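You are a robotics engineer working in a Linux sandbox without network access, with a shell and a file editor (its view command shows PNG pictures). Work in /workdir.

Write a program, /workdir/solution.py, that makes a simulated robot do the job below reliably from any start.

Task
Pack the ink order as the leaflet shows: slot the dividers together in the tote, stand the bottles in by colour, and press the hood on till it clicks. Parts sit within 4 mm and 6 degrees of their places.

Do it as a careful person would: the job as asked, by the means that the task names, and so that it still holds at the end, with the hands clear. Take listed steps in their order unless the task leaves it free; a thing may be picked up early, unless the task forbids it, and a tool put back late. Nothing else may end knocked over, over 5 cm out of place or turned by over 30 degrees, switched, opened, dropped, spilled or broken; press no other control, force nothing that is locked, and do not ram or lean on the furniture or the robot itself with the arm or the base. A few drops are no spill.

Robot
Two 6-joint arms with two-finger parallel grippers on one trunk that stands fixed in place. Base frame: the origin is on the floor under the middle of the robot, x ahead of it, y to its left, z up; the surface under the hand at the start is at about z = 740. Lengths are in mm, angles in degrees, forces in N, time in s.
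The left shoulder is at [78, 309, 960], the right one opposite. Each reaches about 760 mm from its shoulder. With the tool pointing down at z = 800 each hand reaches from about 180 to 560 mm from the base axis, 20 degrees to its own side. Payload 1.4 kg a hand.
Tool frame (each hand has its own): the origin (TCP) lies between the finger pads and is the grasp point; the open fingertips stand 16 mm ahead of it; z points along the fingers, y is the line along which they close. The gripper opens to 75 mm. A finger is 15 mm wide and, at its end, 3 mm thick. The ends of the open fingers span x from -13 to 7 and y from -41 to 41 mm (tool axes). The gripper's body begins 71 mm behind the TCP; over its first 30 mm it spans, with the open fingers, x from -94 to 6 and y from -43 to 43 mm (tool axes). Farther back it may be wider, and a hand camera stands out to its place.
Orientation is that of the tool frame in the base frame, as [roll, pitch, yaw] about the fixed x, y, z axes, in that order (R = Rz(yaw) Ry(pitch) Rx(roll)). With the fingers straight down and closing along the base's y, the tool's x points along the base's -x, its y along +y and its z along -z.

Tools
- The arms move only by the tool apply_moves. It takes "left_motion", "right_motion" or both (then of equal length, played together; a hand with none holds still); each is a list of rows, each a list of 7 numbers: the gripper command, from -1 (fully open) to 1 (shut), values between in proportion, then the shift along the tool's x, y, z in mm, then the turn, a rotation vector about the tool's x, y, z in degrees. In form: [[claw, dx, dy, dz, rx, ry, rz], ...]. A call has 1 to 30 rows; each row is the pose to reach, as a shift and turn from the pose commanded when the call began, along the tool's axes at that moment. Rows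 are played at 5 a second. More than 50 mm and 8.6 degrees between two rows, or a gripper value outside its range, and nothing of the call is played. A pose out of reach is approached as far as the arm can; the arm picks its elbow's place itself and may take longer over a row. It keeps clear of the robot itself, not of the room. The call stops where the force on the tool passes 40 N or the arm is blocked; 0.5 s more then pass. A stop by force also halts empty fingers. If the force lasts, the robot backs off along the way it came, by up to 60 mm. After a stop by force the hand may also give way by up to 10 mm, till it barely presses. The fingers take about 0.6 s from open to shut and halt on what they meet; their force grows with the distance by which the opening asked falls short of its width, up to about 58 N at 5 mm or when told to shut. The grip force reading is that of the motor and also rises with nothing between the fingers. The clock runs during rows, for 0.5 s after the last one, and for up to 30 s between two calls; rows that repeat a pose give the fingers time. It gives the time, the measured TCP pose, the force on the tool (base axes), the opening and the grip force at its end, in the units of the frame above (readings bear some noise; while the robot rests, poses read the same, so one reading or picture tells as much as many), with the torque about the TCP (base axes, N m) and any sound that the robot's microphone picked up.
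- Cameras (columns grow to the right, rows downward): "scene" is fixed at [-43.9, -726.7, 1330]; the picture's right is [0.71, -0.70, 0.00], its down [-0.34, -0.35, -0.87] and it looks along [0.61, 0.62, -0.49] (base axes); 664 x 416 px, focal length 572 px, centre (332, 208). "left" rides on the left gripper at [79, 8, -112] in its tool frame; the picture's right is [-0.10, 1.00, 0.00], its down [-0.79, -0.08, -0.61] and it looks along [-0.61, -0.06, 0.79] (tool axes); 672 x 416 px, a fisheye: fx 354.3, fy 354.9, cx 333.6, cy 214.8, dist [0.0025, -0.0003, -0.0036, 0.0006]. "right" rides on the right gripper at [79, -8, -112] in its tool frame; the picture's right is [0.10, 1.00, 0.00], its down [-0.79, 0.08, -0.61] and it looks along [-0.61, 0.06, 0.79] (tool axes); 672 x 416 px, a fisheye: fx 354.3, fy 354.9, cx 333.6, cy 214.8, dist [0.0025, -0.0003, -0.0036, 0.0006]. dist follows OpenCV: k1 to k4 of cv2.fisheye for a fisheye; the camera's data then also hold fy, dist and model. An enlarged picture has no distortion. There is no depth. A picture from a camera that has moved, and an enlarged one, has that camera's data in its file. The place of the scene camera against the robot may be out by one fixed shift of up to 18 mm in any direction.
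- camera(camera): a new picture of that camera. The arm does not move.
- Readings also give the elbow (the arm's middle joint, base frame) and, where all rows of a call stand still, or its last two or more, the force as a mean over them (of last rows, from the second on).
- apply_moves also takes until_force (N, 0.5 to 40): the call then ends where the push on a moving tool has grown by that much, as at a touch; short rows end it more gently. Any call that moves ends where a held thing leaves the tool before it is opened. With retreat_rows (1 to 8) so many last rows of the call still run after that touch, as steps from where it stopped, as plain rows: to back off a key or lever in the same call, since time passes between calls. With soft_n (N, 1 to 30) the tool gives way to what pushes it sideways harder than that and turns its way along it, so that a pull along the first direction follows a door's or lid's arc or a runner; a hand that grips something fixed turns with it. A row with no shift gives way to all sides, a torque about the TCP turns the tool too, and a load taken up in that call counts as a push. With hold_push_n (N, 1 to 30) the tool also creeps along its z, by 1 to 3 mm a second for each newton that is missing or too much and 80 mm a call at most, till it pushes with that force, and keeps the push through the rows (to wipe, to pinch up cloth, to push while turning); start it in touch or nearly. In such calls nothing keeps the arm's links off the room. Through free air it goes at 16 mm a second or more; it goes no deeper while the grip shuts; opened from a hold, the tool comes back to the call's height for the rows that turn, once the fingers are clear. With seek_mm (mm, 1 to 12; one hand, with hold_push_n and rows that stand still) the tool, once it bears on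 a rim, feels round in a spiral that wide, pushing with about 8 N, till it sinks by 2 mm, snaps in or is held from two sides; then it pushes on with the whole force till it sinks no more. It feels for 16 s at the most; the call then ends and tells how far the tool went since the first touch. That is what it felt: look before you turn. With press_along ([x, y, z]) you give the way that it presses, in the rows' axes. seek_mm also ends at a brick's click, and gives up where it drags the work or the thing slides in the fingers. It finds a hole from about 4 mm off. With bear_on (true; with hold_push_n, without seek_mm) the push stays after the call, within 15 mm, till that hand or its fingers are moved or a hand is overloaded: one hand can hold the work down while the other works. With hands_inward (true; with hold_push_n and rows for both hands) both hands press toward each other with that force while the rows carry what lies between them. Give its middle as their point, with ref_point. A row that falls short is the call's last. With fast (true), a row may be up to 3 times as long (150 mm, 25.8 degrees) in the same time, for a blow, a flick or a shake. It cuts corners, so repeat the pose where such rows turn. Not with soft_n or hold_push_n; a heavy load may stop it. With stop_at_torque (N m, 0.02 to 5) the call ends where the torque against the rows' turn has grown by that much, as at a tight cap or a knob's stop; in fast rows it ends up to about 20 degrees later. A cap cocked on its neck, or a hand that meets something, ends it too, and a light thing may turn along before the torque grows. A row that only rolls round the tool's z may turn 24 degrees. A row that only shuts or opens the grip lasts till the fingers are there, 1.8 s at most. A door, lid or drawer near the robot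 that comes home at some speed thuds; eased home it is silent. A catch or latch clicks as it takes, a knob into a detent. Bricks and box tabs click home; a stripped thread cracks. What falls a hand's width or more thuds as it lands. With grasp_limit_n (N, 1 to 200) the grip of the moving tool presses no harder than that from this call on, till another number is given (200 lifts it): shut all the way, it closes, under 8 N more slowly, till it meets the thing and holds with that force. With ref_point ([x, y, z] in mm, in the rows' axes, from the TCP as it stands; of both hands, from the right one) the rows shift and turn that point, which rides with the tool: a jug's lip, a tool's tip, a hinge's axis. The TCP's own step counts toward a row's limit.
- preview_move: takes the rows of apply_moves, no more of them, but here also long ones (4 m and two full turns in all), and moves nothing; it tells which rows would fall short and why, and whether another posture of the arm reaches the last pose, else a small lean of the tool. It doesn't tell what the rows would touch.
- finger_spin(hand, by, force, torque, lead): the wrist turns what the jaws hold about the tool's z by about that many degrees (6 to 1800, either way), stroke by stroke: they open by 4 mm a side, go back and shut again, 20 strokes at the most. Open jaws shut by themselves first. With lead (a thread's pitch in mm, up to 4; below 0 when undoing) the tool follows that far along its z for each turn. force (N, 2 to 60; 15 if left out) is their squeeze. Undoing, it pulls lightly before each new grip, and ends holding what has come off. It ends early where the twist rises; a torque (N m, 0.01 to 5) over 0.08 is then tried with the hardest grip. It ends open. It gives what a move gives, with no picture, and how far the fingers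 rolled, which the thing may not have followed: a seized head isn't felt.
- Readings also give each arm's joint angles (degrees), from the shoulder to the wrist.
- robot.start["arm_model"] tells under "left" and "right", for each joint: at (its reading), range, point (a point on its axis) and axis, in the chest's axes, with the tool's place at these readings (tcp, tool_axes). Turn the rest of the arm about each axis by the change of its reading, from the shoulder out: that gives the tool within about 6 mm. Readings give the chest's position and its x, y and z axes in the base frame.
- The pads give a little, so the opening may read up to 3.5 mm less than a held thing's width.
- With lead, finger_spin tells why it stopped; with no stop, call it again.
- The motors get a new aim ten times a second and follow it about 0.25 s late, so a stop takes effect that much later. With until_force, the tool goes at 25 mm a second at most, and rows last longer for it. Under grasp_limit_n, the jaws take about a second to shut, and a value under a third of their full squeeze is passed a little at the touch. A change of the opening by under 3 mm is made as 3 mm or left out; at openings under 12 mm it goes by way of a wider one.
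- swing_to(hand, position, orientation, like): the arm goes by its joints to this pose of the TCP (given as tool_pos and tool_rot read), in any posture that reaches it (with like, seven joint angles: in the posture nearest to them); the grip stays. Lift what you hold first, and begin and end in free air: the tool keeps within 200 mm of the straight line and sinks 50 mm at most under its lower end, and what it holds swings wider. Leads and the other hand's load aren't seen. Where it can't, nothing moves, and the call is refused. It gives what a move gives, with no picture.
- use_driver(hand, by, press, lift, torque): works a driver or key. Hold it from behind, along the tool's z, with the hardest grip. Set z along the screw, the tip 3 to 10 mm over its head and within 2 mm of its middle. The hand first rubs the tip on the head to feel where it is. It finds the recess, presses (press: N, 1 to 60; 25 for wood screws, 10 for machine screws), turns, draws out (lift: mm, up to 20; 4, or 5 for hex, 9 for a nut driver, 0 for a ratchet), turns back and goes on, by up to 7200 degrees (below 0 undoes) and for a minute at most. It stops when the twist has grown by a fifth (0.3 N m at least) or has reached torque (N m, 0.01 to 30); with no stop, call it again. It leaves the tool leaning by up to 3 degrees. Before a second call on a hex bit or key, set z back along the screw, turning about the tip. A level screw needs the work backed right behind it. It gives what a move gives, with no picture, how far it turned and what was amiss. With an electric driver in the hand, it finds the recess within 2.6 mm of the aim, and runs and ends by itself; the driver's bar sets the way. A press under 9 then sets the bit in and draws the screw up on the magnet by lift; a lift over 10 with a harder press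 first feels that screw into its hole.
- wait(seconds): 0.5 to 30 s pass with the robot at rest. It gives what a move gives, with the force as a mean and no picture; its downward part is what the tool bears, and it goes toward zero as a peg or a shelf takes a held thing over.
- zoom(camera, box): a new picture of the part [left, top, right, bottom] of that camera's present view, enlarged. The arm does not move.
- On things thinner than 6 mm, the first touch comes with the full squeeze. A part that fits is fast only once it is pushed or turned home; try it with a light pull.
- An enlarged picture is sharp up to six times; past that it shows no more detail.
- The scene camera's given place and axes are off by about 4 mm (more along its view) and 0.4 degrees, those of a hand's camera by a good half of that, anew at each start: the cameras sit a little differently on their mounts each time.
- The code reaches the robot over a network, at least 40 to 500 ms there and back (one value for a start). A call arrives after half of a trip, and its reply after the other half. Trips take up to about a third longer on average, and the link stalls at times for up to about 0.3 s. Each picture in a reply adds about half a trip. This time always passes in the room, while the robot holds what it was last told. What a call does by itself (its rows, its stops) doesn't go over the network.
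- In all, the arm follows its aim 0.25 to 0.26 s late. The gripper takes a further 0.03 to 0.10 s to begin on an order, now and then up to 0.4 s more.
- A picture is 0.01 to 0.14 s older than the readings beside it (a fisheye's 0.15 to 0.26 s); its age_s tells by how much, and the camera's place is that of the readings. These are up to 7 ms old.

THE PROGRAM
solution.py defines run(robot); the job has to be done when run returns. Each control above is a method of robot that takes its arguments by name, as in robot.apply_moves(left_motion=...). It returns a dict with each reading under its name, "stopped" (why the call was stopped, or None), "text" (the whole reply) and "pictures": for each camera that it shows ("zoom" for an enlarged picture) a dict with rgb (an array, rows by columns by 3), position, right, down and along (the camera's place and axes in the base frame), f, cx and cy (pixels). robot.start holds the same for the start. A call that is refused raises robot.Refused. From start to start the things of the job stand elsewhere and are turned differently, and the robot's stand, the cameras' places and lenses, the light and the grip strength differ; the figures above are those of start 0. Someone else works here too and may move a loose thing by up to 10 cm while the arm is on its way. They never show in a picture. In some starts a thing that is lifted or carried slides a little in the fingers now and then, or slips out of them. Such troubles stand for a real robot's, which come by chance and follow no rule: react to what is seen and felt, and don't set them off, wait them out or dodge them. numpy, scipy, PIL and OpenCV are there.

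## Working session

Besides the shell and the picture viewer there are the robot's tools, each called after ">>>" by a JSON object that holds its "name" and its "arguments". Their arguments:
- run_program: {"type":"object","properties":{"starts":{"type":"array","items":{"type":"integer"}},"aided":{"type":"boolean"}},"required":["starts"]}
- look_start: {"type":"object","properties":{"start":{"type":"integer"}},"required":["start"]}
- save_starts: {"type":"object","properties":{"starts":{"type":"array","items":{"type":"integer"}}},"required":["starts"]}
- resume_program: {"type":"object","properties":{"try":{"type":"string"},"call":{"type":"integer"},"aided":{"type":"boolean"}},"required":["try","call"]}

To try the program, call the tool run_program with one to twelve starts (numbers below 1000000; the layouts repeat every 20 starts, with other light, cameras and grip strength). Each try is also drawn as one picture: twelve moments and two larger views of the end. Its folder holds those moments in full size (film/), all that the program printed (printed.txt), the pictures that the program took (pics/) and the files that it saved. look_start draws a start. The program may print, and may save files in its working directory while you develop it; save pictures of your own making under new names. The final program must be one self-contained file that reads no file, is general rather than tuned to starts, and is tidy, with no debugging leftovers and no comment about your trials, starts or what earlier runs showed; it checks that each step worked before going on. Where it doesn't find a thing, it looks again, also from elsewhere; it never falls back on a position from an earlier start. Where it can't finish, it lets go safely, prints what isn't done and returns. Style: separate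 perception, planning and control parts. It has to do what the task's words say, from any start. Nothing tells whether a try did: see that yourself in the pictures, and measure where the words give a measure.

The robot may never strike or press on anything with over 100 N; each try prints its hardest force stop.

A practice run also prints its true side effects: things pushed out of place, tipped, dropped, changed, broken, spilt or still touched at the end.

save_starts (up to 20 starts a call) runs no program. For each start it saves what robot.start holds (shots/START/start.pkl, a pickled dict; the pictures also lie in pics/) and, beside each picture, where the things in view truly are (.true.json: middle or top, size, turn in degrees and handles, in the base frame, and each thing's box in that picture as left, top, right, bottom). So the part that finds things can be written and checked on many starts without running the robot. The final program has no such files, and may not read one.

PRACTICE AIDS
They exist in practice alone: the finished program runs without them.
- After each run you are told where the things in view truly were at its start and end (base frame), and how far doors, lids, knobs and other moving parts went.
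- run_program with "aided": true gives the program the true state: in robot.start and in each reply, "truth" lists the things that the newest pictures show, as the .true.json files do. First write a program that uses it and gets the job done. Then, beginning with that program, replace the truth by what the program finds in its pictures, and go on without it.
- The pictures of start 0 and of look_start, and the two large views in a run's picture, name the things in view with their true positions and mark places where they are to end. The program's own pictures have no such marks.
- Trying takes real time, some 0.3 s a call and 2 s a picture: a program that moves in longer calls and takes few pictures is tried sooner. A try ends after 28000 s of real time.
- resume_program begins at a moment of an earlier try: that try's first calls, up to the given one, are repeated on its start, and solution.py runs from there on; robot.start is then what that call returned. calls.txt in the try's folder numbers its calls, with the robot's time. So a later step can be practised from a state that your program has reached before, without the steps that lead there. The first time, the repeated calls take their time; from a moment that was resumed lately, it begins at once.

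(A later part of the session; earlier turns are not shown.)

```bash
cd /workdir; cat src/30_vision.py
```

```text
# =============================================================================
# Perception, part 1: pictures, colours, and fitting shapes to their edges.
# =============================================================================

# For each material the range of log(red / green) and log(blue / green).
HUES = {
    PLASTIC: ((-0.36, 0.04), (0.00, 0.36)),
    WOOD: ((0.02, 0.75), (-0.80, -0.15)),
    CARD: ((-0.05, 0.55), (-0.85, -0.15)),
    LABEL: ((-0.20, 0.20), (-0.22, 0.18)),
    BLACK: ((-0.28, 0.22), (-0.25, 0.28)),
    BLUE: ((-1.50, -0.15), (0.42, 1.60)),
    RED: ((0.70, 3.00), (-0.50, 0.60)),
    YELLOW: ((0.00, 0.45), (-3.00, -0.80)),
}
RIM_HUES = {**HUES, YELLOW: ((0.00, 0.45), (-3.00, -0.20))}     # gloss pales a face that is seen edge-on


def likeness(rgb, material, hues=HUES):
    """How well colours agree with a material, from 0 to 1."""
    if material not in hues:
        return np.ones(rgb.shape[:-1], np.float32)
    logs = np.log(rgb + np.float32(6))
    miss = 0
    for channel, (low, high) in zip((0, 2), hues[material]):
        hue = logs[..., channel] - logs[..., 1]
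        miss = miss + (hue - np.clip(hue, low, high)) ** 2
    return np.exp(-miss / np.float32(2 * 0.06 ** 2))


class View:
    """A picture with its camera.  Points are given in the camera's frame."""

    def __init__(self, picture):
        self.rgb = picture["rgb"].astype(np.float32)
        axes = nearest_rotation([picture[name] for name in ("right", "down", "along")])
        self.camera = pose(picture["position"], axes)
        self.focal = np.array([picture["f"], picture.get("fy", picture["f"])])
        self.centre = np.array([picture["cx"], picture["cy"]]) - 0.5
        self.fisheye = picture.get("model") == "fisheye"
        self.distortion = np.array(picture["dist"] if self.fisheye else np.zeros(4), float)
        self.size = np.array(self.rgb.shape[1::-1])
        self._likeness = {}

    def _bend(self, angle):
        return 1 + sum(k * angle ** (2 * i + 2) for i, k in enumerate(self.distortion))

    def project(self, points):
        points = np.asarray(points, float)
        if not self.fisheye:
            return points[..., :2] / np.maximum(points[..., 2:], 1e-3) * self.focal + self.centre
        angle = np.arctan2(np.linalg.norm(points[..., :2], axis=-1, keepdims=True), points[..., 2:])
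        return unit(points[..., :2]) * angle * self._bend(angle) * self.focal + self.centre

    def rays(self, pixels):
        flat = (np.asarray(pixels, float) - self.centre) / self.focal
        if not self.fisheye:
            return unit(np.concatenate([flat, np.ones_like(flat[..., :1])], -1))
        bent = np.linalg.norm(flat, axis=-1, keepdims=True)
        angle = bent / self._bend(bent)
        return np.concatenate([unit(flat) * np.sin(angle), np.cos(angle)], -1)

    def contains(self, pixels, border=0):
        return np.all((pixels >= border) & (pixels <= self.size - 1 - border), axis=-1)

    def sample(self, pixels):
        """Colours at an array of (rows, columns, 2) pixel places."""
        return cv2.remap(self.rgb, pixels.astype(np.float32), None, cv2.INTER_LINEAR,
                         borderMode=cv2.BORDER_REPLICATE)

    def likeness_at(self, pixels, material, blur):
        """The likeness to a material round (rows, columns, 2) pixel places."""
        if (material, blur) not in self._likeness:
            half = cv2.resize(self.rgb, None, fx=0.5, fy=0.5, interpolation=cv2.INTER_AREA)
            alike = likeness(half, material)
            if material == BLACK:
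                alike *= np.clip(4 - 5 * half[..., 1] / np.median(half[..., 1]), 0, 1)
            self._likeness[material, blur] = cv2.GaussianBlur(alike, (0, 0), blur / 2)
        return cv2.remap(self._likeness[material, blur], (pixels / 2 - 0.25).astype(np.float32), None,
                         cv2.INTER_LINEAR, borderValue=0.3)


def trace(placed, rays):
    """What rays from the camera meet among (body, pose in the camera's frame) pairs."""
    distance = np.full(len(rays), 1e5)
    material, owner = np.full(len(rays), OTHER), np.full(len(rays), -1)
    normal = np.zeros((len(rays), 3))
    for index, (body, frame) in enumerate(placed):
        found = body.hit(inverse(frame)[:3, 3], rays @ frame[:3, :3])
        nearer = found[0] < distance
        distance[nearer], material[nearer], owner[nearer] = found[0][nearer], found[1][nearer], index
        normal[nearer] = found[2][nearer] @ frame[:3, :3].T
    return distance, material, normal, owner


class EdgeSet:
    """The visible edge points of one body, and the picture's edges that may be theirs."""

    CANDIDATES = 6

    def __init__(self, view, placed, index, reach, spacing=4.0):
        self.view, self.index = view, index
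        self._predict(placed, spacing)
        self._search(reach)

    def _predict(self, placed, spacing):
        view, (body, frame) = self.view, placed[self.index]
        points, directions = body.outline(inverse(frame)[:3, 3], spacing)
        seen = apply(frame, points)
        pixels = view.project(seen)
        along = view.project(apply(frame, points + 0.5 * directions)) - pixels
        keep = view.contains(pixels, 5) & (seen[:, 2] > 5) & (np.linalg.norm(along, axis=1) > 0.15)
        keep[keep] = trace(placed, unit(seen[keep]))[0] > np.linalg.norm(seen[keep], axis=1) - 1.5
        points, seen, pixels = points[keep], seen[keep], pixels[keep]
        across = unit(along[keep]) @ np.array([[0.0, 1.0], [-1.0, 0.0]])
        rays = [view.rays(pixels + step * across) for step in (-3.0, -1.0, 1.0, 3.0)]
        depth, material, normal, owner = (
            part.reshape(4, len(points), *part.shape[1:]) for part in trace(placed, np.vstack(rays)))

        def step_between(i, j):
            gap = np.abs(np.sum((rays[j] * depth[j][:, None] - rays[i] * depth[i][:, None]) * normal[i], 1))
            return (gap > 4) & ((owner[i] >= 0) | (owner[j] >= 0)) | (material[i] != material[j])

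        def crease_between(i, j):
            return np.linalg.norm(normal[i] - normal[j], axis=1) > 0.45

        crowded = step_between(0, 1) | step_between(2, 3)
        busy = crease_between(0, 1) | crease_between(2, 3)
        keep = ~crowded & (step_between(1, 2) | crease_between(1, 2) & ~busy)
        keep &= (material != HAND).all(0) & (owner[1:3] == self.index).any(0)
        _, first = np.unique(np.round(points[keep] / 0.3), axis=0, return_index=True)
        keep = np.flatnonzero(keep)[first]
        self.points, self.pixels, self.across = points[keep], pixels[keep], across[keep]
        self.sides = material[1:3, keep]
        self.scale = view.focal[0] / np.linalg.norm(seen[keep], axis=1)

    def _search(self, reach):
        count = len(self.points)
        self.places, self.merits = np.zeros((2, count, self.CANDIDATES))
        if not count:
            return
        half = int(np.clip(reach * np.median(self.scale), 5, 70))
        steps = np.arange(-half - 2, half + 3.0)
        line = self.pixels[:, None] + steps[:, None] * self.across[:, None]
        along = self.across[:, None, ::-1] * [1, -1]
        profile = np.mean([self.view.sample(line + k * along) for k in (-2.4, -0.8, 0.8, 2.4)], 0)
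        slope = np.linalg.norm(profile[:, 2:] - profile[:, :-2], axis=2)
        faint = (self.sides == GLASS).any(0) & (self.sides != YELLOW).all(0)
        if faint.any():
            slope[faint] = self._faint_slope(line[faint], along[faint])
        before, here, after = slope[:, :-2], slope[:, 1:-1], slope[:, 2:]
        sides = profile[:, :-4], profile[:, 4:]
        contrast = np.maximum(here - 2.0, 0) / (8 + 0.1 * profile[:, 2:-2].mean(2))
        merit = contrast / (contrast + 0.6) * ((here >= before) & (here > after))
        merit *= self.view.contains(line[:, 2:-2], 2)
        for colours, materials in zip(sides, self.sides):
            for material in np.unique(materials):
                rows = materials == material
                merit[rows] *= 0.05 + 0.95 * likeness(colours[rows], material, RIM_HUES)
        peak = steps[2:-2] + np.clip(0.5 * (after - before) / (2 * here - before - after + 1e-6), -1, 1)
        best = np.argsort(-merit, axis=1)[:, :self.CANDIDATES]
        self.merits = np.take_along_axis(merit, best, 1)
        self.places = np.take_along_axis(peak, best, 1)

    def _faint_slope(self, line, along):
        """The edges of clear things show only as a step that keeps on along them."""
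        profiles = np.array([self.view.sample(line + k * along) for k in np.linspace(-30, 30, 25)])
        steps = np.sort(profiles[:, :, 2:] - profiles[:, :, :-2], axis=0)[7:-7].mean(0)
        return np.minimum(3 * np.linalg.norm(steps, axis=2), 30 + 0.01 * np.linalg.norm(steps, axis=2))

    def moved(self, frame):
        """How far each point has moved across its edge, in pixels, with the body at frame."""
        return np.sum((self.view.project(apply(frame, self.points)) - self.pixels) * self.across, 1)

    def pull(self, frame, blur):
        """For each point the way to its likeliest edge, and a weight."""
        sigma = np.maximum(blur * self.scale, 0.8)[:, None]
        gaps = self.places - self.moved(frame)[:, None]
        belief = self.merits * np.exp(-0.5 * (gaps / sigma) ** 2)
        total = belief.sum(1)
        return (belief * gaps).sum(1) / (total + 1e-9), total / (total + 0.15) / sigma[:, 0] ** 2

    def support(self, frame):
        """For each point the merit of the edge that it lies on."""
        gaps = self.places - self.moved(frame)[:, None]
        return (self.merits * np.exp(-0.5 * (gaps / 1.2) ** 2)).max(1, initial=0)


@dataclass
class Fit:
    frame: np.ndarray      # the body's pose in the camera's frame
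    support: float         # the mean merit of the edges under its outline, 0 to 1
    points: int
    doubt: np.ndarray      # the covariance of its shift and turn

    @property
    def worth(self):
        return self.support * min(self.points, 60)


def fit_body(view, body, expected, spread, others=(), reach=8.0, start=None, spacing=4.0):
    """Fit one body to the picture's edges, among other bodies that may hide it.

    spread is the doubt about the expected pose: standard deviations of the shift
    and turn along the body's axes, or their covariance.  reach is how far its
    outline may be from the picture's, in mm.
    """
    spread = np.asarray(spread, float)
    prior = np.linalg.inv(spread) if spread.ndim == 2 else np.diag(spread ** -2.0)
    frame, information = expected if start is None else start, prior
    while True:
        edges = EdgeSet(view, [(body, frame), *others], 0, reach, spacing)
        if len(edges.points) < 8:
            return Fit(frame, 0.0, len(edges.points), np.linalg.inv(prior))
        for blur in reach * np.array([0.5, 0.35, 0.25, 0.18, 0.12, 0.12]):
            gaps, weights = edges.pull(frame, blur)
            now = edges.moved(frame)
            slopes = np.array([edges.moved(nudge(frame, 0.01 * e)) - now for e in np.eye(6)]) / 0.01
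            weights = weights * spacing / 12.0
            information = prior + (slopes * weights) @ slopes.T
            wish = slopes @ (weights * gaps) + prior @ offset(frame, expected)
            frame = nudge(frame, np.linalg.solve(information, wish))
        if reach < 2.0:
            return Fit(frame, float(edges.support(frame).mean()), len(edges.points),
                       np.linalg.inv(information))
        reach /= 2.5


def colour_probes(view, body, frame, others, step):
    """Points on the body with their materials, and points beside it, where these must be absent."""
    corners = view.project(apply(frame, body.corners))
    pitch = step * view.focal[0] / np.linalg.norm(apply(frame, body.middle))
    low = np.maximum(corners.min(0) - 4 * pitch, 0)
    high = np.minimum(corners.max(0) + 4 * pitch, view.size)
    nothing = np.zeros((0, 3)), np.zeros(0, int), np.zeros(0)
    if np.any(high - low < 4 * pitch):
        return nothing
    grid = np.stack(np.meshgrid(*(np.arange(a, b, pitch) for a, b in zip(low, high))), -1)
    rays = view.rays(grid.reshape(-1, 2))
    depth, material, _, owner = trace([(body, frame), *others], rays)
    inside = (owner == 0).reshape(grid.shape[:2])
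    if not inside.any():
        return nothing
    away, nearest = distance_transform_edt(~inside, return_indices=True)
    nearest = np.ravel_multi_index(nearest, inside.shape).ravel()
    keep = (away.ravel() < 3.1) & (owner <= 0)
    keep &= np.isin(material[nearest], list(HUES))
    points = apply(inverse(frame), rays * depth[nearest, None])
    return points[keep], material[nearest][keep], np.where(owner == 0, 1.0, -0.7)[keep]


def search_body(view, body, expected, spread, others=(), step=9.0, seed=0):
    """A rough pose from the colours alone: rounds of random guesses, each about the last one's best."""
    random = np.random.default_rng(seed)
    spread = np.asarray(spread, float)
    cloud = spread if spread.ndim == 2 else np.diag(spread ** 2)
    prior, mean = np.linalg.inv(cloud), np.zeros(6)
    for blur in (12, 9, 7, 5, 4, 3, 3, 2, 2, 2):
        frame = nudge(expected, mean)
        points, materials, weights = colour_probes(view, body, frame, others, step)
        if len(points) < 10:
            break
        steps = random.multivariate_normal(mean, cloud, 240)
        turns = Rotation.from_rotvec(steps[:, 3:], degrees=True).as_matrix()
        pixels = view.project(apply(expected, points @ turns.transpose(0, 2, 1) + steps[:, None, :3]))
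        score = -0.002 * np.sum(steps @ prior * steps, 1)
        for material in np.unique(materials):
            mine = materials == material
            share = weights[mine] / np.sqrt(mine.sum() * len(mine))
            score += view.likeness_at(pixels[:, mine], material, blur) @ share
        best = steps[np.argsort(-score)[:24]]
        cloud = 0.3 * cloud + 0.7 * (best - mean).T @ (best - mean) / len(best)
        mean = best.mean(0)
    return nudge(expected, mean)


def find_body(view, body, expected, spread, others=(), enough=0.5, tries=4, marker=None):
    """Fit a body where it is expected, and failing that wherever its colours show it to be."""
    near = best = fit_body(view, body, expected, spread, others)
    for seed in range(tries):
        if best.support >= enough and best.points >= 30:
            break
        marker = marker or body
        start = search_body(view, marker, expected, spread, others, min(9, marker.radius / 10), seed)
        fit = fit_body(view, body, expected, spread, others, start=start)
        best = max(best, fit, key=lambda found: found.worth)
    return best if best.worth > 1.2 * near.worth else near
```

```bash
cd /workdir; cat src/40_scene.py
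```

```text
# =============================================================================
# Perception, part 2: where the hands and the things truly are.
# =============================================================================

class Failure(Exception):
    """A step that could not be done."""


class Calibration:
    """A Kalman filter over the errors of both arms' readings, with the tote as its landmark.

    An arm has an offset in each joint and one of the tool; the tote has x, y and yaw.
    """

    def __init__(self, linkages):
        self.linkages = linkages
        self.slices = {"left": slice(0, 12), "right": slice(12, 24)}
        self.state = np.r_[np.zeros(24), 540.0, -30.0, 0.0]
        self.doubt = np.diag(np.r_[np.tile([1, 3, 4, 4, 2, 3.5, 3, 3, 3, 0.5, 0.5, 0.5], 2), 45, 60, 6] ** 2)
        self.last = {side: linkage.at for side, linkage in linkages.items()}
        for side, y in (("left", 150), ("right", -150)):
            joints = linkages[side].solve(pose([480, y, 850], tool_rotation(0, 20)))[0]
            slopes = slopes_of(lambda change: self.tool(side, joints, change)[:3, 3], 27)
            self._update(slopes, np.zeros(3), np.eye(3) * 6.0 ** 2)

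    def tool(self, side, joints, change=0):
        errors = (self.state + change)[self.slices[side]]
        return nudge(self.linkages[side].forward(joints + errors[:6])[0], errors[6:])

    def tote(self, change=0):
        x, y, yaw = (self.state + change)[24:]
        return upright([x, y, TABLE], yaw)

    def joints(self, side, tools):
        """The readings at which the tool truly has these poses, and the room left to the limits."""
        linkage, errors = self.linkages[side], self.state[self.slices[side]]
        joints, slack = linkage.solve(np.asarray(tools) @ inverse(nudge(np.eye(4), errors[6:])))
        return joints - errors[:6], np.minimum(slack, linkage.room(joints - errors[:6]))

    def drift(self, side, joints):
        """The errors change a little with the posture, and the joints have some play."""
        moved = np.abs(joints - self.last[side])
        play = np.minimum(moved, [0.2, 0.1, 0.1, 0.1, 0.1, 0.1]) + 0.012 * moved + 0.02
        shift = 0.3 + 0.02 * np.linalg.norm(moved)
        index = np.arange(27)[self.slices[side]]
        self.doubt[index, index] += np.r_[play, [shift] * 3, [shift / 6] * 3] ** 2
        self.last[side] = joints

    def expect(self, side, joints, mount, place=np.eye(4), on_tote=True):
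        """The pose in the camera's frame of a place on the tote or in the room, and its slopes by the state."""
        def seen(change=0):
            where = self.tote(change) @ place if on_tote else place
            return inverse(self.tool(side, joints, change) @ mount) @ where

        self.drift(side, joints)
        expected = seen()
        return expected, slopes_of(lambda change: offset(expected, seen(change)), 27)

    def learn(self, side, joints, mount, fit):
        """Take in a fit of the tote."""
        noise = fit.doubt + np.diag([0.15, 0.15, 0.15, 0.05, 0.05, 0.05]) ** 2
        before, doubt = self.state.copy(), self.doubt.copy()
        for _ in range(3):
            self.doubt = doubt.copy()
            expected, slopes = self.expect(side, joints, mount)
            surprise = offset(expected, fit.frame) + slopes @ (self.state - before)
            self.state = before.copy()
            self._update(slopes, surprise, noise)

    def _update(self, slopes, surprise, noise):
        gain = self.doubt @ slopes.T @ np.linalg.inv(slopes @ self.doubt @ slopes.T + noise)
        self.state = self.state + gain @ surprise
        self.doubt = self.doubt - gain @ slopes @ self.doubt
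        self.doubt = (self.doubt + self.doubt.T) / 2


@dataclass(eq=False)
class Thing:
    name: str
    body: Body                  # its shape in pictures
    hull: Body                  # its shape as an obstacle
    place: np.ndarray           # its pose in its holder's frame
    holder: object = None       # a hand, the tote, the rack, or None for the table
    width: float = 0.0          # where it is gripped
    colour: int = OTHER

    @property
    def frame(self):
        return self.place if self.holder is None else self.holder.frame @ self.place

    @property
    def middle(self):
        return apply(self.frame, self.body.middle)

    def move_to(self, frame, holder=None):
        self.holder = holder
        self.place = frame if holder is None else inverse(holder.frame) @ frame


def new_bottle(colour, place, holder=None):
    return Thing(f"{COLOUR_NAMES[colour]} bottle", BOTTLES[colour], BOTTLE_HULL, place, holder, 2 * CAP_RADIUS, colour)


def is_lying(frame):
    return frame[2, 2] < 0.7


class Tote:
    name, body, hull, holder, colour = "tote", TOTE, TOTE_HULL, None, OTHER

    def __init__(self, calibration):
        self.calibration = calibration

    @property
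    def frame(self):
        return self.calibration.tote()


class Scene:
    """What is known of the things, and how pictures bring it up to date."""

    def __init__(self, calibration, hands):
        self.calibration, self.hands = calibration, hands
        self.tote = Tote(calibration)
        self.things = [self.tote]
        self.rack = Thing("rack", RACK, RACK_HULL, np.eye(4))
        self.hood = Thing("hood", HOOD, HOOD, np.eye(4), width=2 * HANDLE_SIZE[1])
        self.dividers = [Thing("long divider" if length == LONG else "short divider", DIVIDERS[length],
                               DIVIDERS[length], place, self.rack, 3.0)
                         for length, place in zip(RACK_LENGTHS, RACK_PLACES)]

    def add(self, *things):
        self.things += [thing for thing in things if thing not in self.things]

    def forget(self, *things):
        self.things = [thing for thing in self.things if thing not in things]

    def bottles(self, colours=BOTTLES):
        return [thing for thing in self.things if thing.colour in colours]

    def bottle_in(self, cell):
        return next((bottle for bottle in self.bottles() if bottle.holder is self.tote
                     and np.linalg.norm(bottle.place[:2, 3] - cell[:2]) < PITCH / 2), None)

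    def is_packed(self, bottle):
        """Whether a bottle stands on the floor of a cell of its colour."""
        return bottle.holder is self.tote and bottle.place[2, 2] > np.cos(np.radians(5)) and any(
            np.abs(bottle.place[:3, 3] - cell).max() < 6 for cell in CELLS[bottle.colour])

    def hiding(self, hand, *apart):
        """The bodies that may hide something from a hand's camera, in the camera's frame."""
        to_camera = inverse(hand.camera)
        placed = [(hand_body(other.opening, 3 if other is hand else 4), to_camera @ other.frame)
                  for other in self.hands.values()]
        return placed + [(thing.body, to_camera @ thing.frame) for thing in self.things if thing not in apart]

    @staticmethod
    def with_parts(thing, parts):
        return joined([(thing.body, np.eye(4))] + [(p.body, p.place) for p in parts]) if parts else thing.body

    def spread(self, hand, frame, own, on_tote):
        """The doubt about a thing's pose in a hand's picture: its own, and that about the hand."""
        place = inverse(self.tote.frame) @ frame if on_tote else frame
        slopes = self.calibration.expect(hand.side, hand.joints, hand.mount, place, on_tote)[1]
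        return np.diag(np.square(own)) + slopes @ self.calibration.doubt @ slopes.T

    @staticmethod
    def fix_on_fingers(hand, view):
        """Correct the camera's place on a hand by where its picture shows the open fingers."""
        stated, body = inverse(hand.stated_mount), fingertips_body()
        fits = [fit_body(view, body, stated, [2, 2, 1.2, 0.1, 0.1, 0.1], reach=4.0, spacing=2.0,
                         start=nudge(stated, [x, y, 0, 0, 0, 0]))
                for x, y in itertools.product((-2.5, 0, 2.5), (-3, 0, 3))]
        hand.mount = inverse(max(fits, key=lambda fit: fit.support).frame)

    def fix_on_tote(self, hand, view, least=0.36):
        """Correct a hand's readings by where its picture shows the tote.  Tells whether it does."""
        expected = inverse(hand.camera) @ self.tote.frame
        spread = self.spread(hand, self.tote.frame, [2, 2, 2, 0.6, 0.6, 0.6], True)
        parts = self.dividers if all(divider.holder is self.tote for divider in self.dividers) else []
        others, body = self.hiding(hand, self.tote, *parts), self.with_parts(self.tote, parts)
        fit = find_body(view, Body(body.solids + NEST.solids), expected, spread, others, max(least, 0.45))
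        fit = fit_body(view, body, expected, spread, others + [(NEST, fit.frame)], 3.0, fit.frame)
        if fit.support < least or fit.points < 50:
            return False
        self.calibration.learn(hand.side, hand.joints, hand.mount, fit)
        return True

    def measure(self, hand, view, thing, own, least=0.4, guesses=None, tries=4, body=None):
        """Update a thing's pose from a hand's picture; own is the doubt about each guess at it."""
        parts = [divider for divider in self.dividers if divider.holder is thing]
        body = body or self.with_parts(thing, parts)
        others, marker = self.hiding(hand, thing, *parts), HANDLE if thing is self.hood else None
        fit = max((find_body(view, body, inverse(hand.camera) @ guess,
                             self.spread(hand, guess, own, thing.holder is self.tote), others,
                             tries=tries, marker=marker) for guess in guesses or [thing.frame]),
                  key=lambda found: found.worth)
        if fit.support < least or fit.points < 15:
            return False
        thing.move_to(hand.camera @ fit.frame, thing.holder)
        return True

    def find_rack(self, hand, view):
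        """The rack with the dividers that are in it, to the left of the tote."""
        beside = self.tote.frame @ pose([-10, 250, 0])
        for shift, own in (((0, 0), (35, 20)), ((-60, 40), (40, 40)), ((40, 60), (40, 40))):
            if self.measure(hand, view, self.rack, [*own, 1, 0.3, 0.3, 8], 0.48, [shifted(beside, [*shift, 0])]):
                self.add(self.rack, *(divider for divider in self.dividers if divider.holder is self.rack))
                return True
        return False

    def find_hood(self, hand, view):
        """The hood on the table, by its yellow handle."""
        count, _, stats, middles = cv2.connectedComponentsWithStats(
            (likeness(view.rgb, YELLOW) > 0.5).astype(np.uint8))
        for blob in sorted(range(1, count), key=lambda index: -stats[index, cv2.CC_STAT_AREA])[:3]:
            spot = on_level(hand.camera, view.rays(middles[blob]), TABLE + HANDLE_CENTRE[2])
            if stats[blob, cv2.CC_STAT_AREA] < 150 or not 200 < spot[0] < 850:
                continue
            guesses = [upright([*spot[:2], TABLE], yaw) for yaw in range(-90, 90, 30)]
            if self.measure(hand, view, self.hood, [6, 6, 1, 0.3, 0.3, 10], 0.42, guesses, tries=2):
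                self.add(self.hood)
                return True
        return False

    def find_bottles(self, hand, view, toppled=False):
        """Bring the bottles on the table up to date: add the new ones and forget those that are gone."""
        unseen = [bottle for bottle in self.bottles() if bottle.holder is None]
        taken = [(thing.hull, thing.frame) for thing in self.things if thing not in unseen]
        for colour, guess in bottle_guesses(view, hand.camera, toppled):
            middle = apply(guess, BOTTLE_HULL.middle)
            core = apply(guess, [(0, 0, z) for z in (20, 45, 70)])
            marks, share = (BOTTLE_FLANKS, 0.65) if is_lying(guess) else (BOTTLE_TOP, 0.6)
            if (any(body.clearance(apply(inverse(frame), core)).min() < 14 for body, frame in taken)
                    or self.in_view(hand, view, apply(guess, marks), *unseen)[1].mean() < share):
                continue
            known = [old for old in unseen if np.linalg.norm(middle - old.middle) < 35]
            bottle = next((old for old in known if old.colour == colour), None) or new_bottle(colour, guess)
            own = [1, 8, 6, 8, 0.3, 0.1] if is_lying(guess) else [6, 6, 1, 0.3, 0.3, 0.1]
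            if self.measure(hand, view, bottle, own, 0.5, [guess], tries=0):
                taken.append((bottle.hull, bottle.frame))
                unseen = [old for old in unseen if old not in known]
                self.forget(*known)
                self.add(bottle)
        self.forget(*[bottle for bottle in unseen if self.colour_share(hand, view, bottle) < 0.35])

    def find_packed(self, hand, view):
        """Bring the bottles in the tote's cells up to date."""
        for cell in itertools.chain(*CELLS.values()):
            known = self.bottle_in(cell)
            missing = [colour for colour in BOTTLES if len(self.bottles([colour])) < len(CELLS[colour])]
            for bottle in [known] if known else [new_bottle(colour, pose(cell), self.tote) for colour in missing]:
                share = self.colour_share(hand, view, bottle)
                if share > 0.6 and self.measure(hand, view, bottle, [1.5, 1.5, 0.3, 0.3, 0.3, 0.1], 0.4, tries=0):
                    self.add(bottle)
                    break
                if share < 0.35:
                    self.forget(bottle)

    def in_view(self, hand, view, points, *apart):
        """The points' pixels, and which of the points the picture shows."""
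        seen = apply(inverse(hand.camera), points)
        pixels = view.project(seen)
        free = trace(self.hiding(hand, *apart), unit(seen))[0] > np.linalg.norm(seen, axis=1)
        return pixels, free & view.contains(pixels, 5) & (seen[:, 2] > 0)

    def colour_share(self, hand, view, bottle):
        """How much of a bottle's top has its colour in a picture; not a number if that is hidden."""
        pixels, shown = self.in_view(hand, view, apply(bottle.frame, BOTTLE_TOP), bottle)
        return view.likeness_at(pixels[None, shown], bottle.colour, 1.5).mean() if shown.mean() > 0.45 else np.nan


def bottle_guesses(view, camera, toppled):
    """The poses on the table where the colours are those of a bottle, as (colour, pose), standing ones first."""
    grid = np.stack(np.meshgrid(np.arange(200, 800, 4), np.arange(-680, 400, 4), TABLE), -1)[:, :, 0]
    facing = np.arctan2(camera[1, 3] - grid[..., 1], camera[0, 3] - grid[..., 0])

    def ring(radius, height, angles):
        return [np.stack([radius * np.cos(a), radius * np.sin(a), height + 0 * a], -1)
                for a in facing + np.radians(angles)[:, None, None]]

    patterns = [(np.eye(4), [*BOTTLE_TOP, *ring(BOTTLE_RADIUS, 55, [-45, 0, 45])],
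                 ring(BOTTLE_RADIUS, 44, [-45, 0, 45]) + ring(CAP_RADIUS + 4, BOTTLE_HEIGHT, [130, 180, 230]))]
    for heading in range(0, 360, 15) if toppled else ():
        frame = lying([0, 0, BOTTLE_RADIUS], heading)
        coloured = [(5, s * y, z) for y, z in ((12, 8), (14, 62), (8, 78), (7, 96)) for s in (-1, 1)]
        plain = [(20, 0, 37), (0, 0, 122), *[(0, s * y, z) for y, z in ((34, 60), (23, 98)) for s in (-1, 1)]]
        patterns.append((frame, apply(frame, coloured), apply(frame, plain)))
    scores = {colour: [] for colour in BOTTLES}
    for _, *parts in patterns:
        parts = [[view.project(apply(inverse(camera), grid + point)) for point in part] for part in parts]
        for colour in BOTTLES:
            inside, beside = (np.mean([view.likeness_at(pixels, colour, 1.0) for pixels in part], 0) for part in parts)
            scores[colour].append(cv2.GaussianBlur(inside - 0.45 * beside, (0, 0), 0.7) * (inside > 0.6))
    for kind in (slice(0, 1), slice(1, None))[:1 + toppled]:
        found = []
        for colour, maps in scores.items():
            score, which = np.max(maps[kind], 0), np.argmax(maps[kind], 0)
            peaks = (score > 0) & (score == cv2.dilate(score, np.ones((7, 7))))
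            found += [(merit, colour, shifted(patterns[kind][index][0], spot))
                      for merit, index, spot in zip(score[peaks], which[peaks], grid[peaks])]
        yield from (item[1:] for item in sorted(found, key=lambda item: -item[0])[:60])


def on_level(camera, rays, height):
    """Where rays from a camera meet a level plane."""
    rays = rays @ camera[:3, :3].T
    return camera[:3, 3] + rays * (height - camera[2, 3]) / np.minimum(rays[..., 2:], -1e-3)
```

```bash
cd /workdir; cat src/50_planning.py
```

```text
# =============================================================================
# Planning: grasps, clearances and paths.
# =============================================================================

AMPLE = 30.0            # a clearance beyond which more makes no difference
FINGER_CREDIT = 9.0     # the fingers may come this much closer to things than the rest of the hand
RELAY_COST = 45.0       # of setting a bottle down on its way
DIVIDER_OPENING, BOTTLE_OPENING, NARROW_OPENING, HOOD_OPENING = 18.0, 44.0, 38.0, 36.0
# Changes of the joints that arch a path upward and tuck it in toward the shoulder, the smallest first.
DETOURS = sorted((np.array([0, -arch - tuck, 1.8 * tuck, -0.8 * tuck, 0, 0])
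                  for tuck in (0, 6, 12, 20, 30) for arch in (0, 2, 4, 7, 10, 14)), key=lambda change: -change[1])


def obstacles(scene, *apart):
    """What a hand must keep clear of, as (body, pose) pairs."""
    placed = [(thing.hull, thing.frame) for thing in scene.things if thing not in apart]
    return placed + [(LEAFLET_HULL, scene.tote.frame)]


def partner_body(hand):
    return hand_body(hand.partner.opening, 10), hand.partner.frame


def clearance(frames, points, placed):
    """For each pose, the least distance of the points that ride on it from the table and the bodies."""
    frames = np.asarray(frames)
    cloud = (points @ frames[:, :3, :3].transpose(0, 2, 1) + frames[:, None, :3, 3]).reshape(-1, 3)
    least = np.minimum(cloud[:, 2] - TABLE, AMPLE)
    for body, frame in placed:
        local = apply(inverse(frame), cloud)
        near = np.all((local > body.corners.min(0) - AMPLE) & (local < body.corners.max(0) + AMPLE), 1)
        if near.any():
            least[near] = np.minimum(least[near], body.clearance(local[near]))
    return least.reshape(len(frames), -1).min(1)


def hand_clearance(tools, opening, placed):
    fingers, rest = hand_probes(opening)
    return np.minimum(clearance(tools, fingers, placed) + FINGER_CREDIT, clearance(tools, rest, placed))


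def within_reach(hand, tool, pivot, most=40):
    """The joints for a pose, tipped toward the robot about a pivot if it is out of reach, and that tip."""
    outward = unit((tool[:3, 3] - hand.linkage.points[0]) * [1, 1, 0])
    tips = np.arange(0, most + 0.1, 0.5)
    joints, room = hand.joints_for([turned_about(tool, pivot, tip * np.cross(outward, UP)) for tip in tips])
    first = np.flatnonzero(room >= 1)
    return (joints[first[0]], tips[first[0]]) if len(first) else (None, np.inf)


def straight_path(hand, *goals, pivot=(0, 0, 0), step=10.0):
    """Joints along straight lines of the tool; pivot is in the tool frame."""
    tools = []
    for start, goal in zip((hand.frame, *goals), goals):
        change = offset(start, goal)
        count = int(max(np.linalg.norm(change[:3]), 3 * np.linalg.norm(change[3:])) / step) + 1
        tools += [nudge(start, change * share) for share in np.arange(1, count + 1) / count]
    path = [within_reach(hand, tool, apply(tool, pivot))[0] for tool in tools]
    if any(joints is None for joints in path):
        raise Failure(f"the {hand.side} hand cannot reach there")


def free_path(scene, hand, goal_joints):
    """Joints from here to the goal, by the least detour that clears the things."""
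    start, load = hand.joints, hand.load
    placed = obstacles(scene, load) + [partner_body(hand)]
    change = offset(hand.frame, hand.tool_at(goal_joints))
    count = int(max(np.linalg.norm(change[:3]) / 18, np.linalg.norm(change[3:]) / 3.5,
                    np.abs(goal_joints - start).max() / 4)) + 3
    share = np.linspace(0, 1, count + 1)
    progress = (1 - np.cos(np.pi * share)) / 2
    best = (-np.inf, None)
    direct = start + np.outer(progress, goal_joints - start)
    for detour in DETOURS:
        path = direct + np.outer(np.minimum(1, 1.3 * np.sin(np.pi * share)), detour)
        if hand.linkage.room(path).min() < min(hand.linkage.room(direct).min(), 0):
            continue
        tools = np.array([hand.tool_at(joints) for joints in path])
        gaps = hand_clearance(tools, hand.opening, placed)
        if load is not None:
            gaps = np.minimum(gaps, clearance(tools @ load.place, surface_points(load.hull), placed))
        wanted = np.minimum(22, np.minimum(gaps[0] - 2 + 90 * progress, gaps[-1] - 2 + 90 * (1 - progress)))
        shortfall = np.min(gaps - wanted)
        if shortfall >= 0:
            return path[1:]
        if shortfall > best[0]:
            best = (shortfall, path[1:])
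    if best[0] < -16:
        raise Failure(f"the {hand.side} hand has no free way")
    return best[1]


def surface_points(body):
    return np.vstack([body.corners, Body.outline(body, None, 15.0)[0]])


@dataclass
class End:
    """Where a thing is taken from or put: the poses that will do, each with its cost."""
    thing: object
    options: list
    top: float              # the hand must also reach the thing with its origin at this height
    others: tuple = ()      # obstacles besides the things


@dataclass
class Transfer:
    """One hand's way of taking a thing from where it is to a goal."""
    cost: float = np.inf
    hand: object = None
    thing: object = None
    source: np.ndarray = None   # the thing's pose, among those that look the same
    grip: np.ndarray = None     # the tool's pose in the thing's frame
    goal: np.ndarray = None
    opening: float = 0.0

    def poised(self, distance):
        """The tool's pose some way short of its grip on the thing."""
        tool = self.thing.frame @ self.grip
        return shifted(tool, distance * unit(UP - tool[:3, 1] * tool[2, 1]))

    def keep_turn(self, anchor):
        """Of the thing's newly measured pose, keep only where one of its points is."""
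        shift = apply(self.thing.frame, anchor) - apply(self.source, anchor)
        self.thing.move_to(shifted(self.source, shift), self.thing.holder)


def alike(frame, yaws, cost=0.0):
    return [(nudge(frame, [0, 0, 0, 0, 0, yaw]), cost) for yaw in yaws]


def rate_end(scene, hand, end, grips, opening):
    """For each grip the cost of the best option, by the room to move and to things, and that option."""
    frames, costs = (np.array(column) for column in zip(*end.options))
    tools = frames[:, None] @ np.array([grip for grip, _ in grips])
    raised = tools.copy()
    raised[..., 2, 3] += end.top - frames[:, None, 2, 3]
    joints, room = hand.joints_for(tools)
    room = np.minimum(room, hand.joints_for(raised)[1])
    gaps = np.zeros_like(room)
    if (room >= 1).any():
        gaps[room >= 1] = hand_clearance(tools[room >= 1], opening, [*obstacles(scene, end.thing), *end.others])
    costs = (costs[:, None] + np.where(gaps < 5, np.inf, 0.35 * np.maximum(24 - gaps, 0) ** 2)
             + 0.15 * np.maximum(22 - room, 0) ** 2
             + 0.04 * np.abs(joints[..., 5]) + 0.1 * np.abs(joints[..., 4] - 90))
    return costs.min(0), frames[costs.argmin(0)]


def plan_transfers(scene, hand_costs, sources, goals, grips, opening):
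    """For each source and each goal the cheapest transfer; the grips come with their costs."""
    table = [[Transfer() for _ in goals] for _ in sources]
    for side, hand_cost in hand_costs.items():
        hand = scene.hands[side]
        rated = [[rate_end(scene, hand, end, grips, opening) for end in ends] for ends in (sources, goals)]
        for (i, (taking, taken)), (j, (putting, put)) in itertools.product(*map(enumerate, rated)):
            costs = hand_cost + taking + putting + [cost for _, cost in grips]
            k = costs.argmin()
            if costs[k] < table[i][j].cost:
                table[i][j] = Transfer(costs[k], hand, sources[i].thing, taken[k], grips[k][0], put[k], opening)
    return table


def cheapest(*rows):
    return min(itertools.chain(*rows), key=lambda transfer: transfer.cost, default=Transfer())


def plan_route(scene, sources, stops, goals, grips, opening):
    """A bottle's transfer to a goal, or first to a stop on the table if that is better."""
    transfers = partial(plan_transfers, scene, {"right": 0, "left": 8}, grips=grips, opening=opening)
    direct = cheapest(*transfers(sources, goals))
    if direct.cost < RELAY_COST + 40:
        return direct
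    onward = [cheapest(row).cost + RELAY_COST for row in transfers(stops, goals)]
    return cheapest([direct], *([replace(first, cost=first.cost + rest) for first, rest in zip(row, onward)]
                                for row in transfers(sources, stops)))


def free_spots(scene, radius, *apart):
    """Places on the table with nothing within a radius."""
    spots = np.array([(x, y, TABLE) for x in range(360, 561, 50) for y in range(-476, 477, 56)], float)
    gaps = [body.clearance(apply(inverse(frame), spots + 10 * UP)) for body, frame in obstacles(scene, *apart)]
    return spots[np.min(gaps, 0) > radius]


def plan_set_down(scene, hand):
    """A pose on the table for what a hand holds."""
    load = hand.load
    spots = free_spots(scene, np.linalg.norm(load.hull.corners[:, :2], axis=1).max() + 25, load)
    frames = [lying(spot + BOTTLE_RADIUS * UP, heading) @ upright([0, 0, -50], side) for spot in spots
              for heading in range(0, 360, 30) for side in (0, 180)] if load.colour in BOTTLES else []
    options = [(frame, 500) for frame in frames] + [option for spot in spots for option in alike(
        pose(spot), range(0, 360, 15), 0.1 * np.linalg.norm(spot - load.middle))]
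    if options:
        costs, goals = rate_end(scene, hand, End(load, options, TABLE + 50), [(inverse(load.place), 0)], hand.opening)
        if np.isfinite(costs[0]):
            return goals[0]
    raise Failure(f"there is no place to set the {load.name} down")


def plan_divider(scene, dividers, seat, length):
    """A divider is gripped on its top edge between the slots, by fingers that lean along it.

    Far away it may be let go once it is in its guides, and go in leaning toward the robot.
    """
    spots = {LONG: {-85: 12, -70: 9, -25: 0, -12: 3, 0: 8, 12: 3, 25: 0}, SHORT: {-60: 11, -50: 9, -3: 0}}[length]
    grips = [(pose([x, 0, DIVIDER_HEIGHT - 10], tool_rotation(0, lean)), cost + 0.5 * abs(lean - 20))
             for x, cost in spots.items() for lean in np.arange(5, 71, 2.5)]
    endings = [(0, 0, 0), (18, 0, 20), (34, 0, 30)]
    if length == LONG:
        endings += [(42, 0, 36)] + [(45, s * roll, 36 + 5 * roll) for roll in (4, 8, 10, 12) for s in (-1, 1)]
    options = [(frame @ pose([0, 0, height], turn([roll, 0, 0])), cost) for height, roll, cost in endings
               for frame, _ in alike(scene.tote.frame @ seat, (0, 180))]
    goal = End(None, options, TABLE + (TOTE_RIM if length == LONG else DIVIDER_TOP) + 5)
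    sources = [End(divider, alike(divider.frame, (0, 180)), divider.frame[2, 3] + 20) for divider in dividers]
    return cheapest(*plan_transfers(scene, {"left": 0, "right": 25}, sources, [goal], grips, DIVIDER_OPENING))


def standing_end(bottle, position, yaws=range(-90, 91, 10)):
    in_tote = position[2] > TABLE + TOTE_FLOOR / 2 and (bottle is None or bottle.holder is not None)
    return End(bottle, alike(pose(position), yaws), TABLE + (DIVIDER_TOP + 10 if in_tote else 20))


def lying_end(bottle, middle, headings):
    options = [(lying(middle, heading) @ upright(-BOTTLE_HULL.middle, side + roll), 0.01 * roll ** 2)
               for heading in headings for side in (0, 180) for roll in range(-36, 37, 12)]
    return End(bottle, options, middle[2] + 40)


CAP_GRIPS = [(pose(CAP_CENTRE + 3 * UP, tool_rotation(0, lean)), 0.025 * (lean - 20) ** 2)
             for lean in np.arange(10, 61, 2.5)]
SIDE_GRIPS = [(pose(CAP_CENTRE, tool_rotation(0, lean)) @ pose([0, 0, -7]), 0.1 * abs(lean - 60))
              for lean in (*range(-65, -34, 5), *range(35, 126, 5))]


def plan_bottle(scene, bottles, cells):
    """The next move of a standing bottle, toward the cell that is hardest to reach."""
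    sources = [standing_end(bottle, bottle.frame[:3, 3]) for bottle in bottles]
    goals = [standing_end(None, apply(scene.tote.frame, cell)) for cell in cells]
    for goal in goals:
        goal.thing = next((bottle for bottle in bottles if bottle.holder is scene.tote), None)
    table = plan_transfers(scene, {"right": 0, "left": 8}, sources, goals, CAP_GRIPS, BOTTLE_OPENING)
    hardest = np.argmax([cheapest(column).cost for column in zip(*table)])
    stops = [standing_end(None, spot) for spot in free_spots(scene, BOTTLE_RADIUS + 28)]
    return plan_route(scene, sources, stops, [goals[hardest]], CAP_GRIPS, BOTTLE_OPENING)


def plan_raising(scene, bottle):
    """A lying bottle is gripped across its cap and stood up, or first laid down where that can be done."""
    heading = np.degrees(np.arctan2(bottle.frame[1, 2], bottle.frame[0, 2]))
    goals = [replace(standing_end(None, spot, range(-180, 180, 15)), thing=bottle)
             for spot in free_spots(scene, BOTTLE_RADIUS + 28, bottle)]
    stops = [lying_end(bottle, spot + BOTTLE_RADIUS * UP, [way])
             for spot in free_spots(scene, BOTTLE_HEIGHT / 2 + 25, bottle)[:14] for way in range(-90, 91, 45)]
    return plan_route(scene, [lying_end(bottle, bottle.middle, [heading])], stops, goals, SIDE_GRIPS, NARROW_OPENING)


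def plan_clearing(scene, bottle):
    """Take the nearest standing bottle that can be moved away from one that cannot be got at."""
    def distance(position):
        return np.linalg.norm(position[:2] - apply(bottle.frame, CAP_CENTRE)[:2])

    near = sorted((other for other in scene.bottles() if other.holder is None and other is not bottle
                   and not is_lying(other.frame) and distance(other.middle) < 170), key=lambda b: distance(b.middle))
    goals = [standing_end(None, spot) for spot in free_spots(scene, BOTTLE_RADIUS + 28) if distance(spot) > 190]
    table = plan_transfers(scene, {"right": 0, "left": 8}, [standing_end(other, other.frame[:3, 3]) for other in near],
                           goals, CAP_GRIPS, BOTTLE_OPENING)
    return next((plan for plan in map(cheapest, table) if plan.hand), Transfer())


def plan_hood(scene):
    """The hood is gripped across its handle, by fingers that lean along it."""
    grips = [(pose([x, 0, HOOD_SIZE[2] + 18], tool_rotation(0, lean)), 0.4 * abs(x) + 0.5 * abs(lean - 15))
             for x in (0, -10, -18) for lean in np.arange(5, 76, 2.5)]
    source = End(scene.hood, alike(scene.hood.frame, (0, 180)), scene.hood.frame[2, 3] + 30)
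    goal = End(scene.hood, alike(scene.tote.frame @ HOOD_SEAT, (0, 180)), TABLE + TOTE_FLOOR + BOTTLE_HEIGHT + 14)
    return cheapest(*plan_transfers(scene, {"left": 0, "right": 8}, [source], [goal], grips, HOOD_OPENING))


def plan_press(scene, hands, point, others=()):
    """One of the hands, and its pose with the shut fingertips on a point."""
    grips = [(pose(rotation=tool_rotation(0, lean)) @ pose(-FINGERTIP), abs(lean - 10.0))
             for lean in np.arange(5, 51, 2.5)]
    end = End(None, alike(pose(point + 10 * UP), np.arange(-60, 61, 5)), point[2] + 25, others)
    best = cheapest(*plan_transfers(scene, {hand.side: 0 for hand in hands}, [end], [end], grips, 0))
    if best.hand is None:
        raise Failure("no hand can press there")
    return best.hand, shifted(best.goal @ best.grip, -10 * UP)


@dataclass
class Gate:
    """A level that a point of a thing has to pass on its way in; poses are in the tote's frame."""
    key: list               # that point, in the thing's frame
    goal: np.ndarray        # the thing's pose as it passes
    tolerances: list = ()   # of its shift and turn about the point; the third is for the hovering height
    way: list = ()          # or else the poses by which it feels its way through
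    aim: float = -7.0       # the height to go for
    passed: float = -2.0    # the height that counts as through


def divider_gates(seat, length, roll):
    """A divider goes in with its front raised and a little ahead, is drawn back to the wall, and is levelled."""
    end = length / 2

    def tipped(along, ahead, level, tip):
        lifted = seat @ pose([ahead + along, 0, level - TOTE_FLOOR], turn([roll, 0, 0]) @ turn([0, -tip, 0]))
        return lifted @ pose([-along, 0, 0])

    if length == LONG:
        first = Gate([-end, 0, 0], tipped(-end, 3, TOTE_RIM, 4), [2, 1.5, 3, 2, 1.3, 0.9])
        stations = [(-4, 3, 3.2), (-3, -7, 0.5) if abs(roll) > 5 else (-3, -12, 1)]
    else:
        first = Gate([0, 0, 0], tipped(0, 4.5, DIVIDER_TOP, 5.5), [2.5, 1.5, 3, 1.5, 2, 1.5])
        stations = [(4, 4, 5), (-4, 2, 4.5), (-3, -14, 2)]
    way = [tipped(end, ahead, TOTE_RIM + level, tip) for ahead, level, tip in stations]
    return [first, Gate([end, 0, 0], tipped(end, 0, TOTE_RIM, 0), way=way)]


def mouth_gate(seat):
    return Gate([0, 0, 0], shifted(seat, DIVIDER_HEIGHT * UP), [1.1, 1.1, 3, 2, 2, 30])


def floor_gate(seat):
    return Gate([0, 0, 0], seat, [1.0, 1.0, 4, 1.2, 1.2, 30], aim=-1.0, passed=3.0)


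def hood_gates(seat, corner):
    """The hood goes on with one corner lowered and a little outside, is drawn against the tote, and is levelled."""
    outward = np.array([*corner, 0])
    key = outward * [TOTE_OUTSIDE[1], TOTE_OUTSIDE[0], 0]

    def tipped(outside, level, share):
        shift = outside * outward + (level + TOTE_RIM - TOTE_FLANGE) * UP
        return seat @ pose(key + shift, turn(share * np.cross(UP, outward * [4.7, 6.7, 0]))) @ pose(-key)

    stations = [(4.5, -7, 1), (-4.5, -7.5, 1), (-4, -9, 0.35), (-2, -13, 0)]
    return [Gate(key, tipped(4.5, 0, 1), [2.5, 2.5, 3, 1.5, 1.5, 1.2]),
            Gate(-key, tipped(0, 0, 0), way=[tipped(*station) for station in stations], passed=-6.0)]
```

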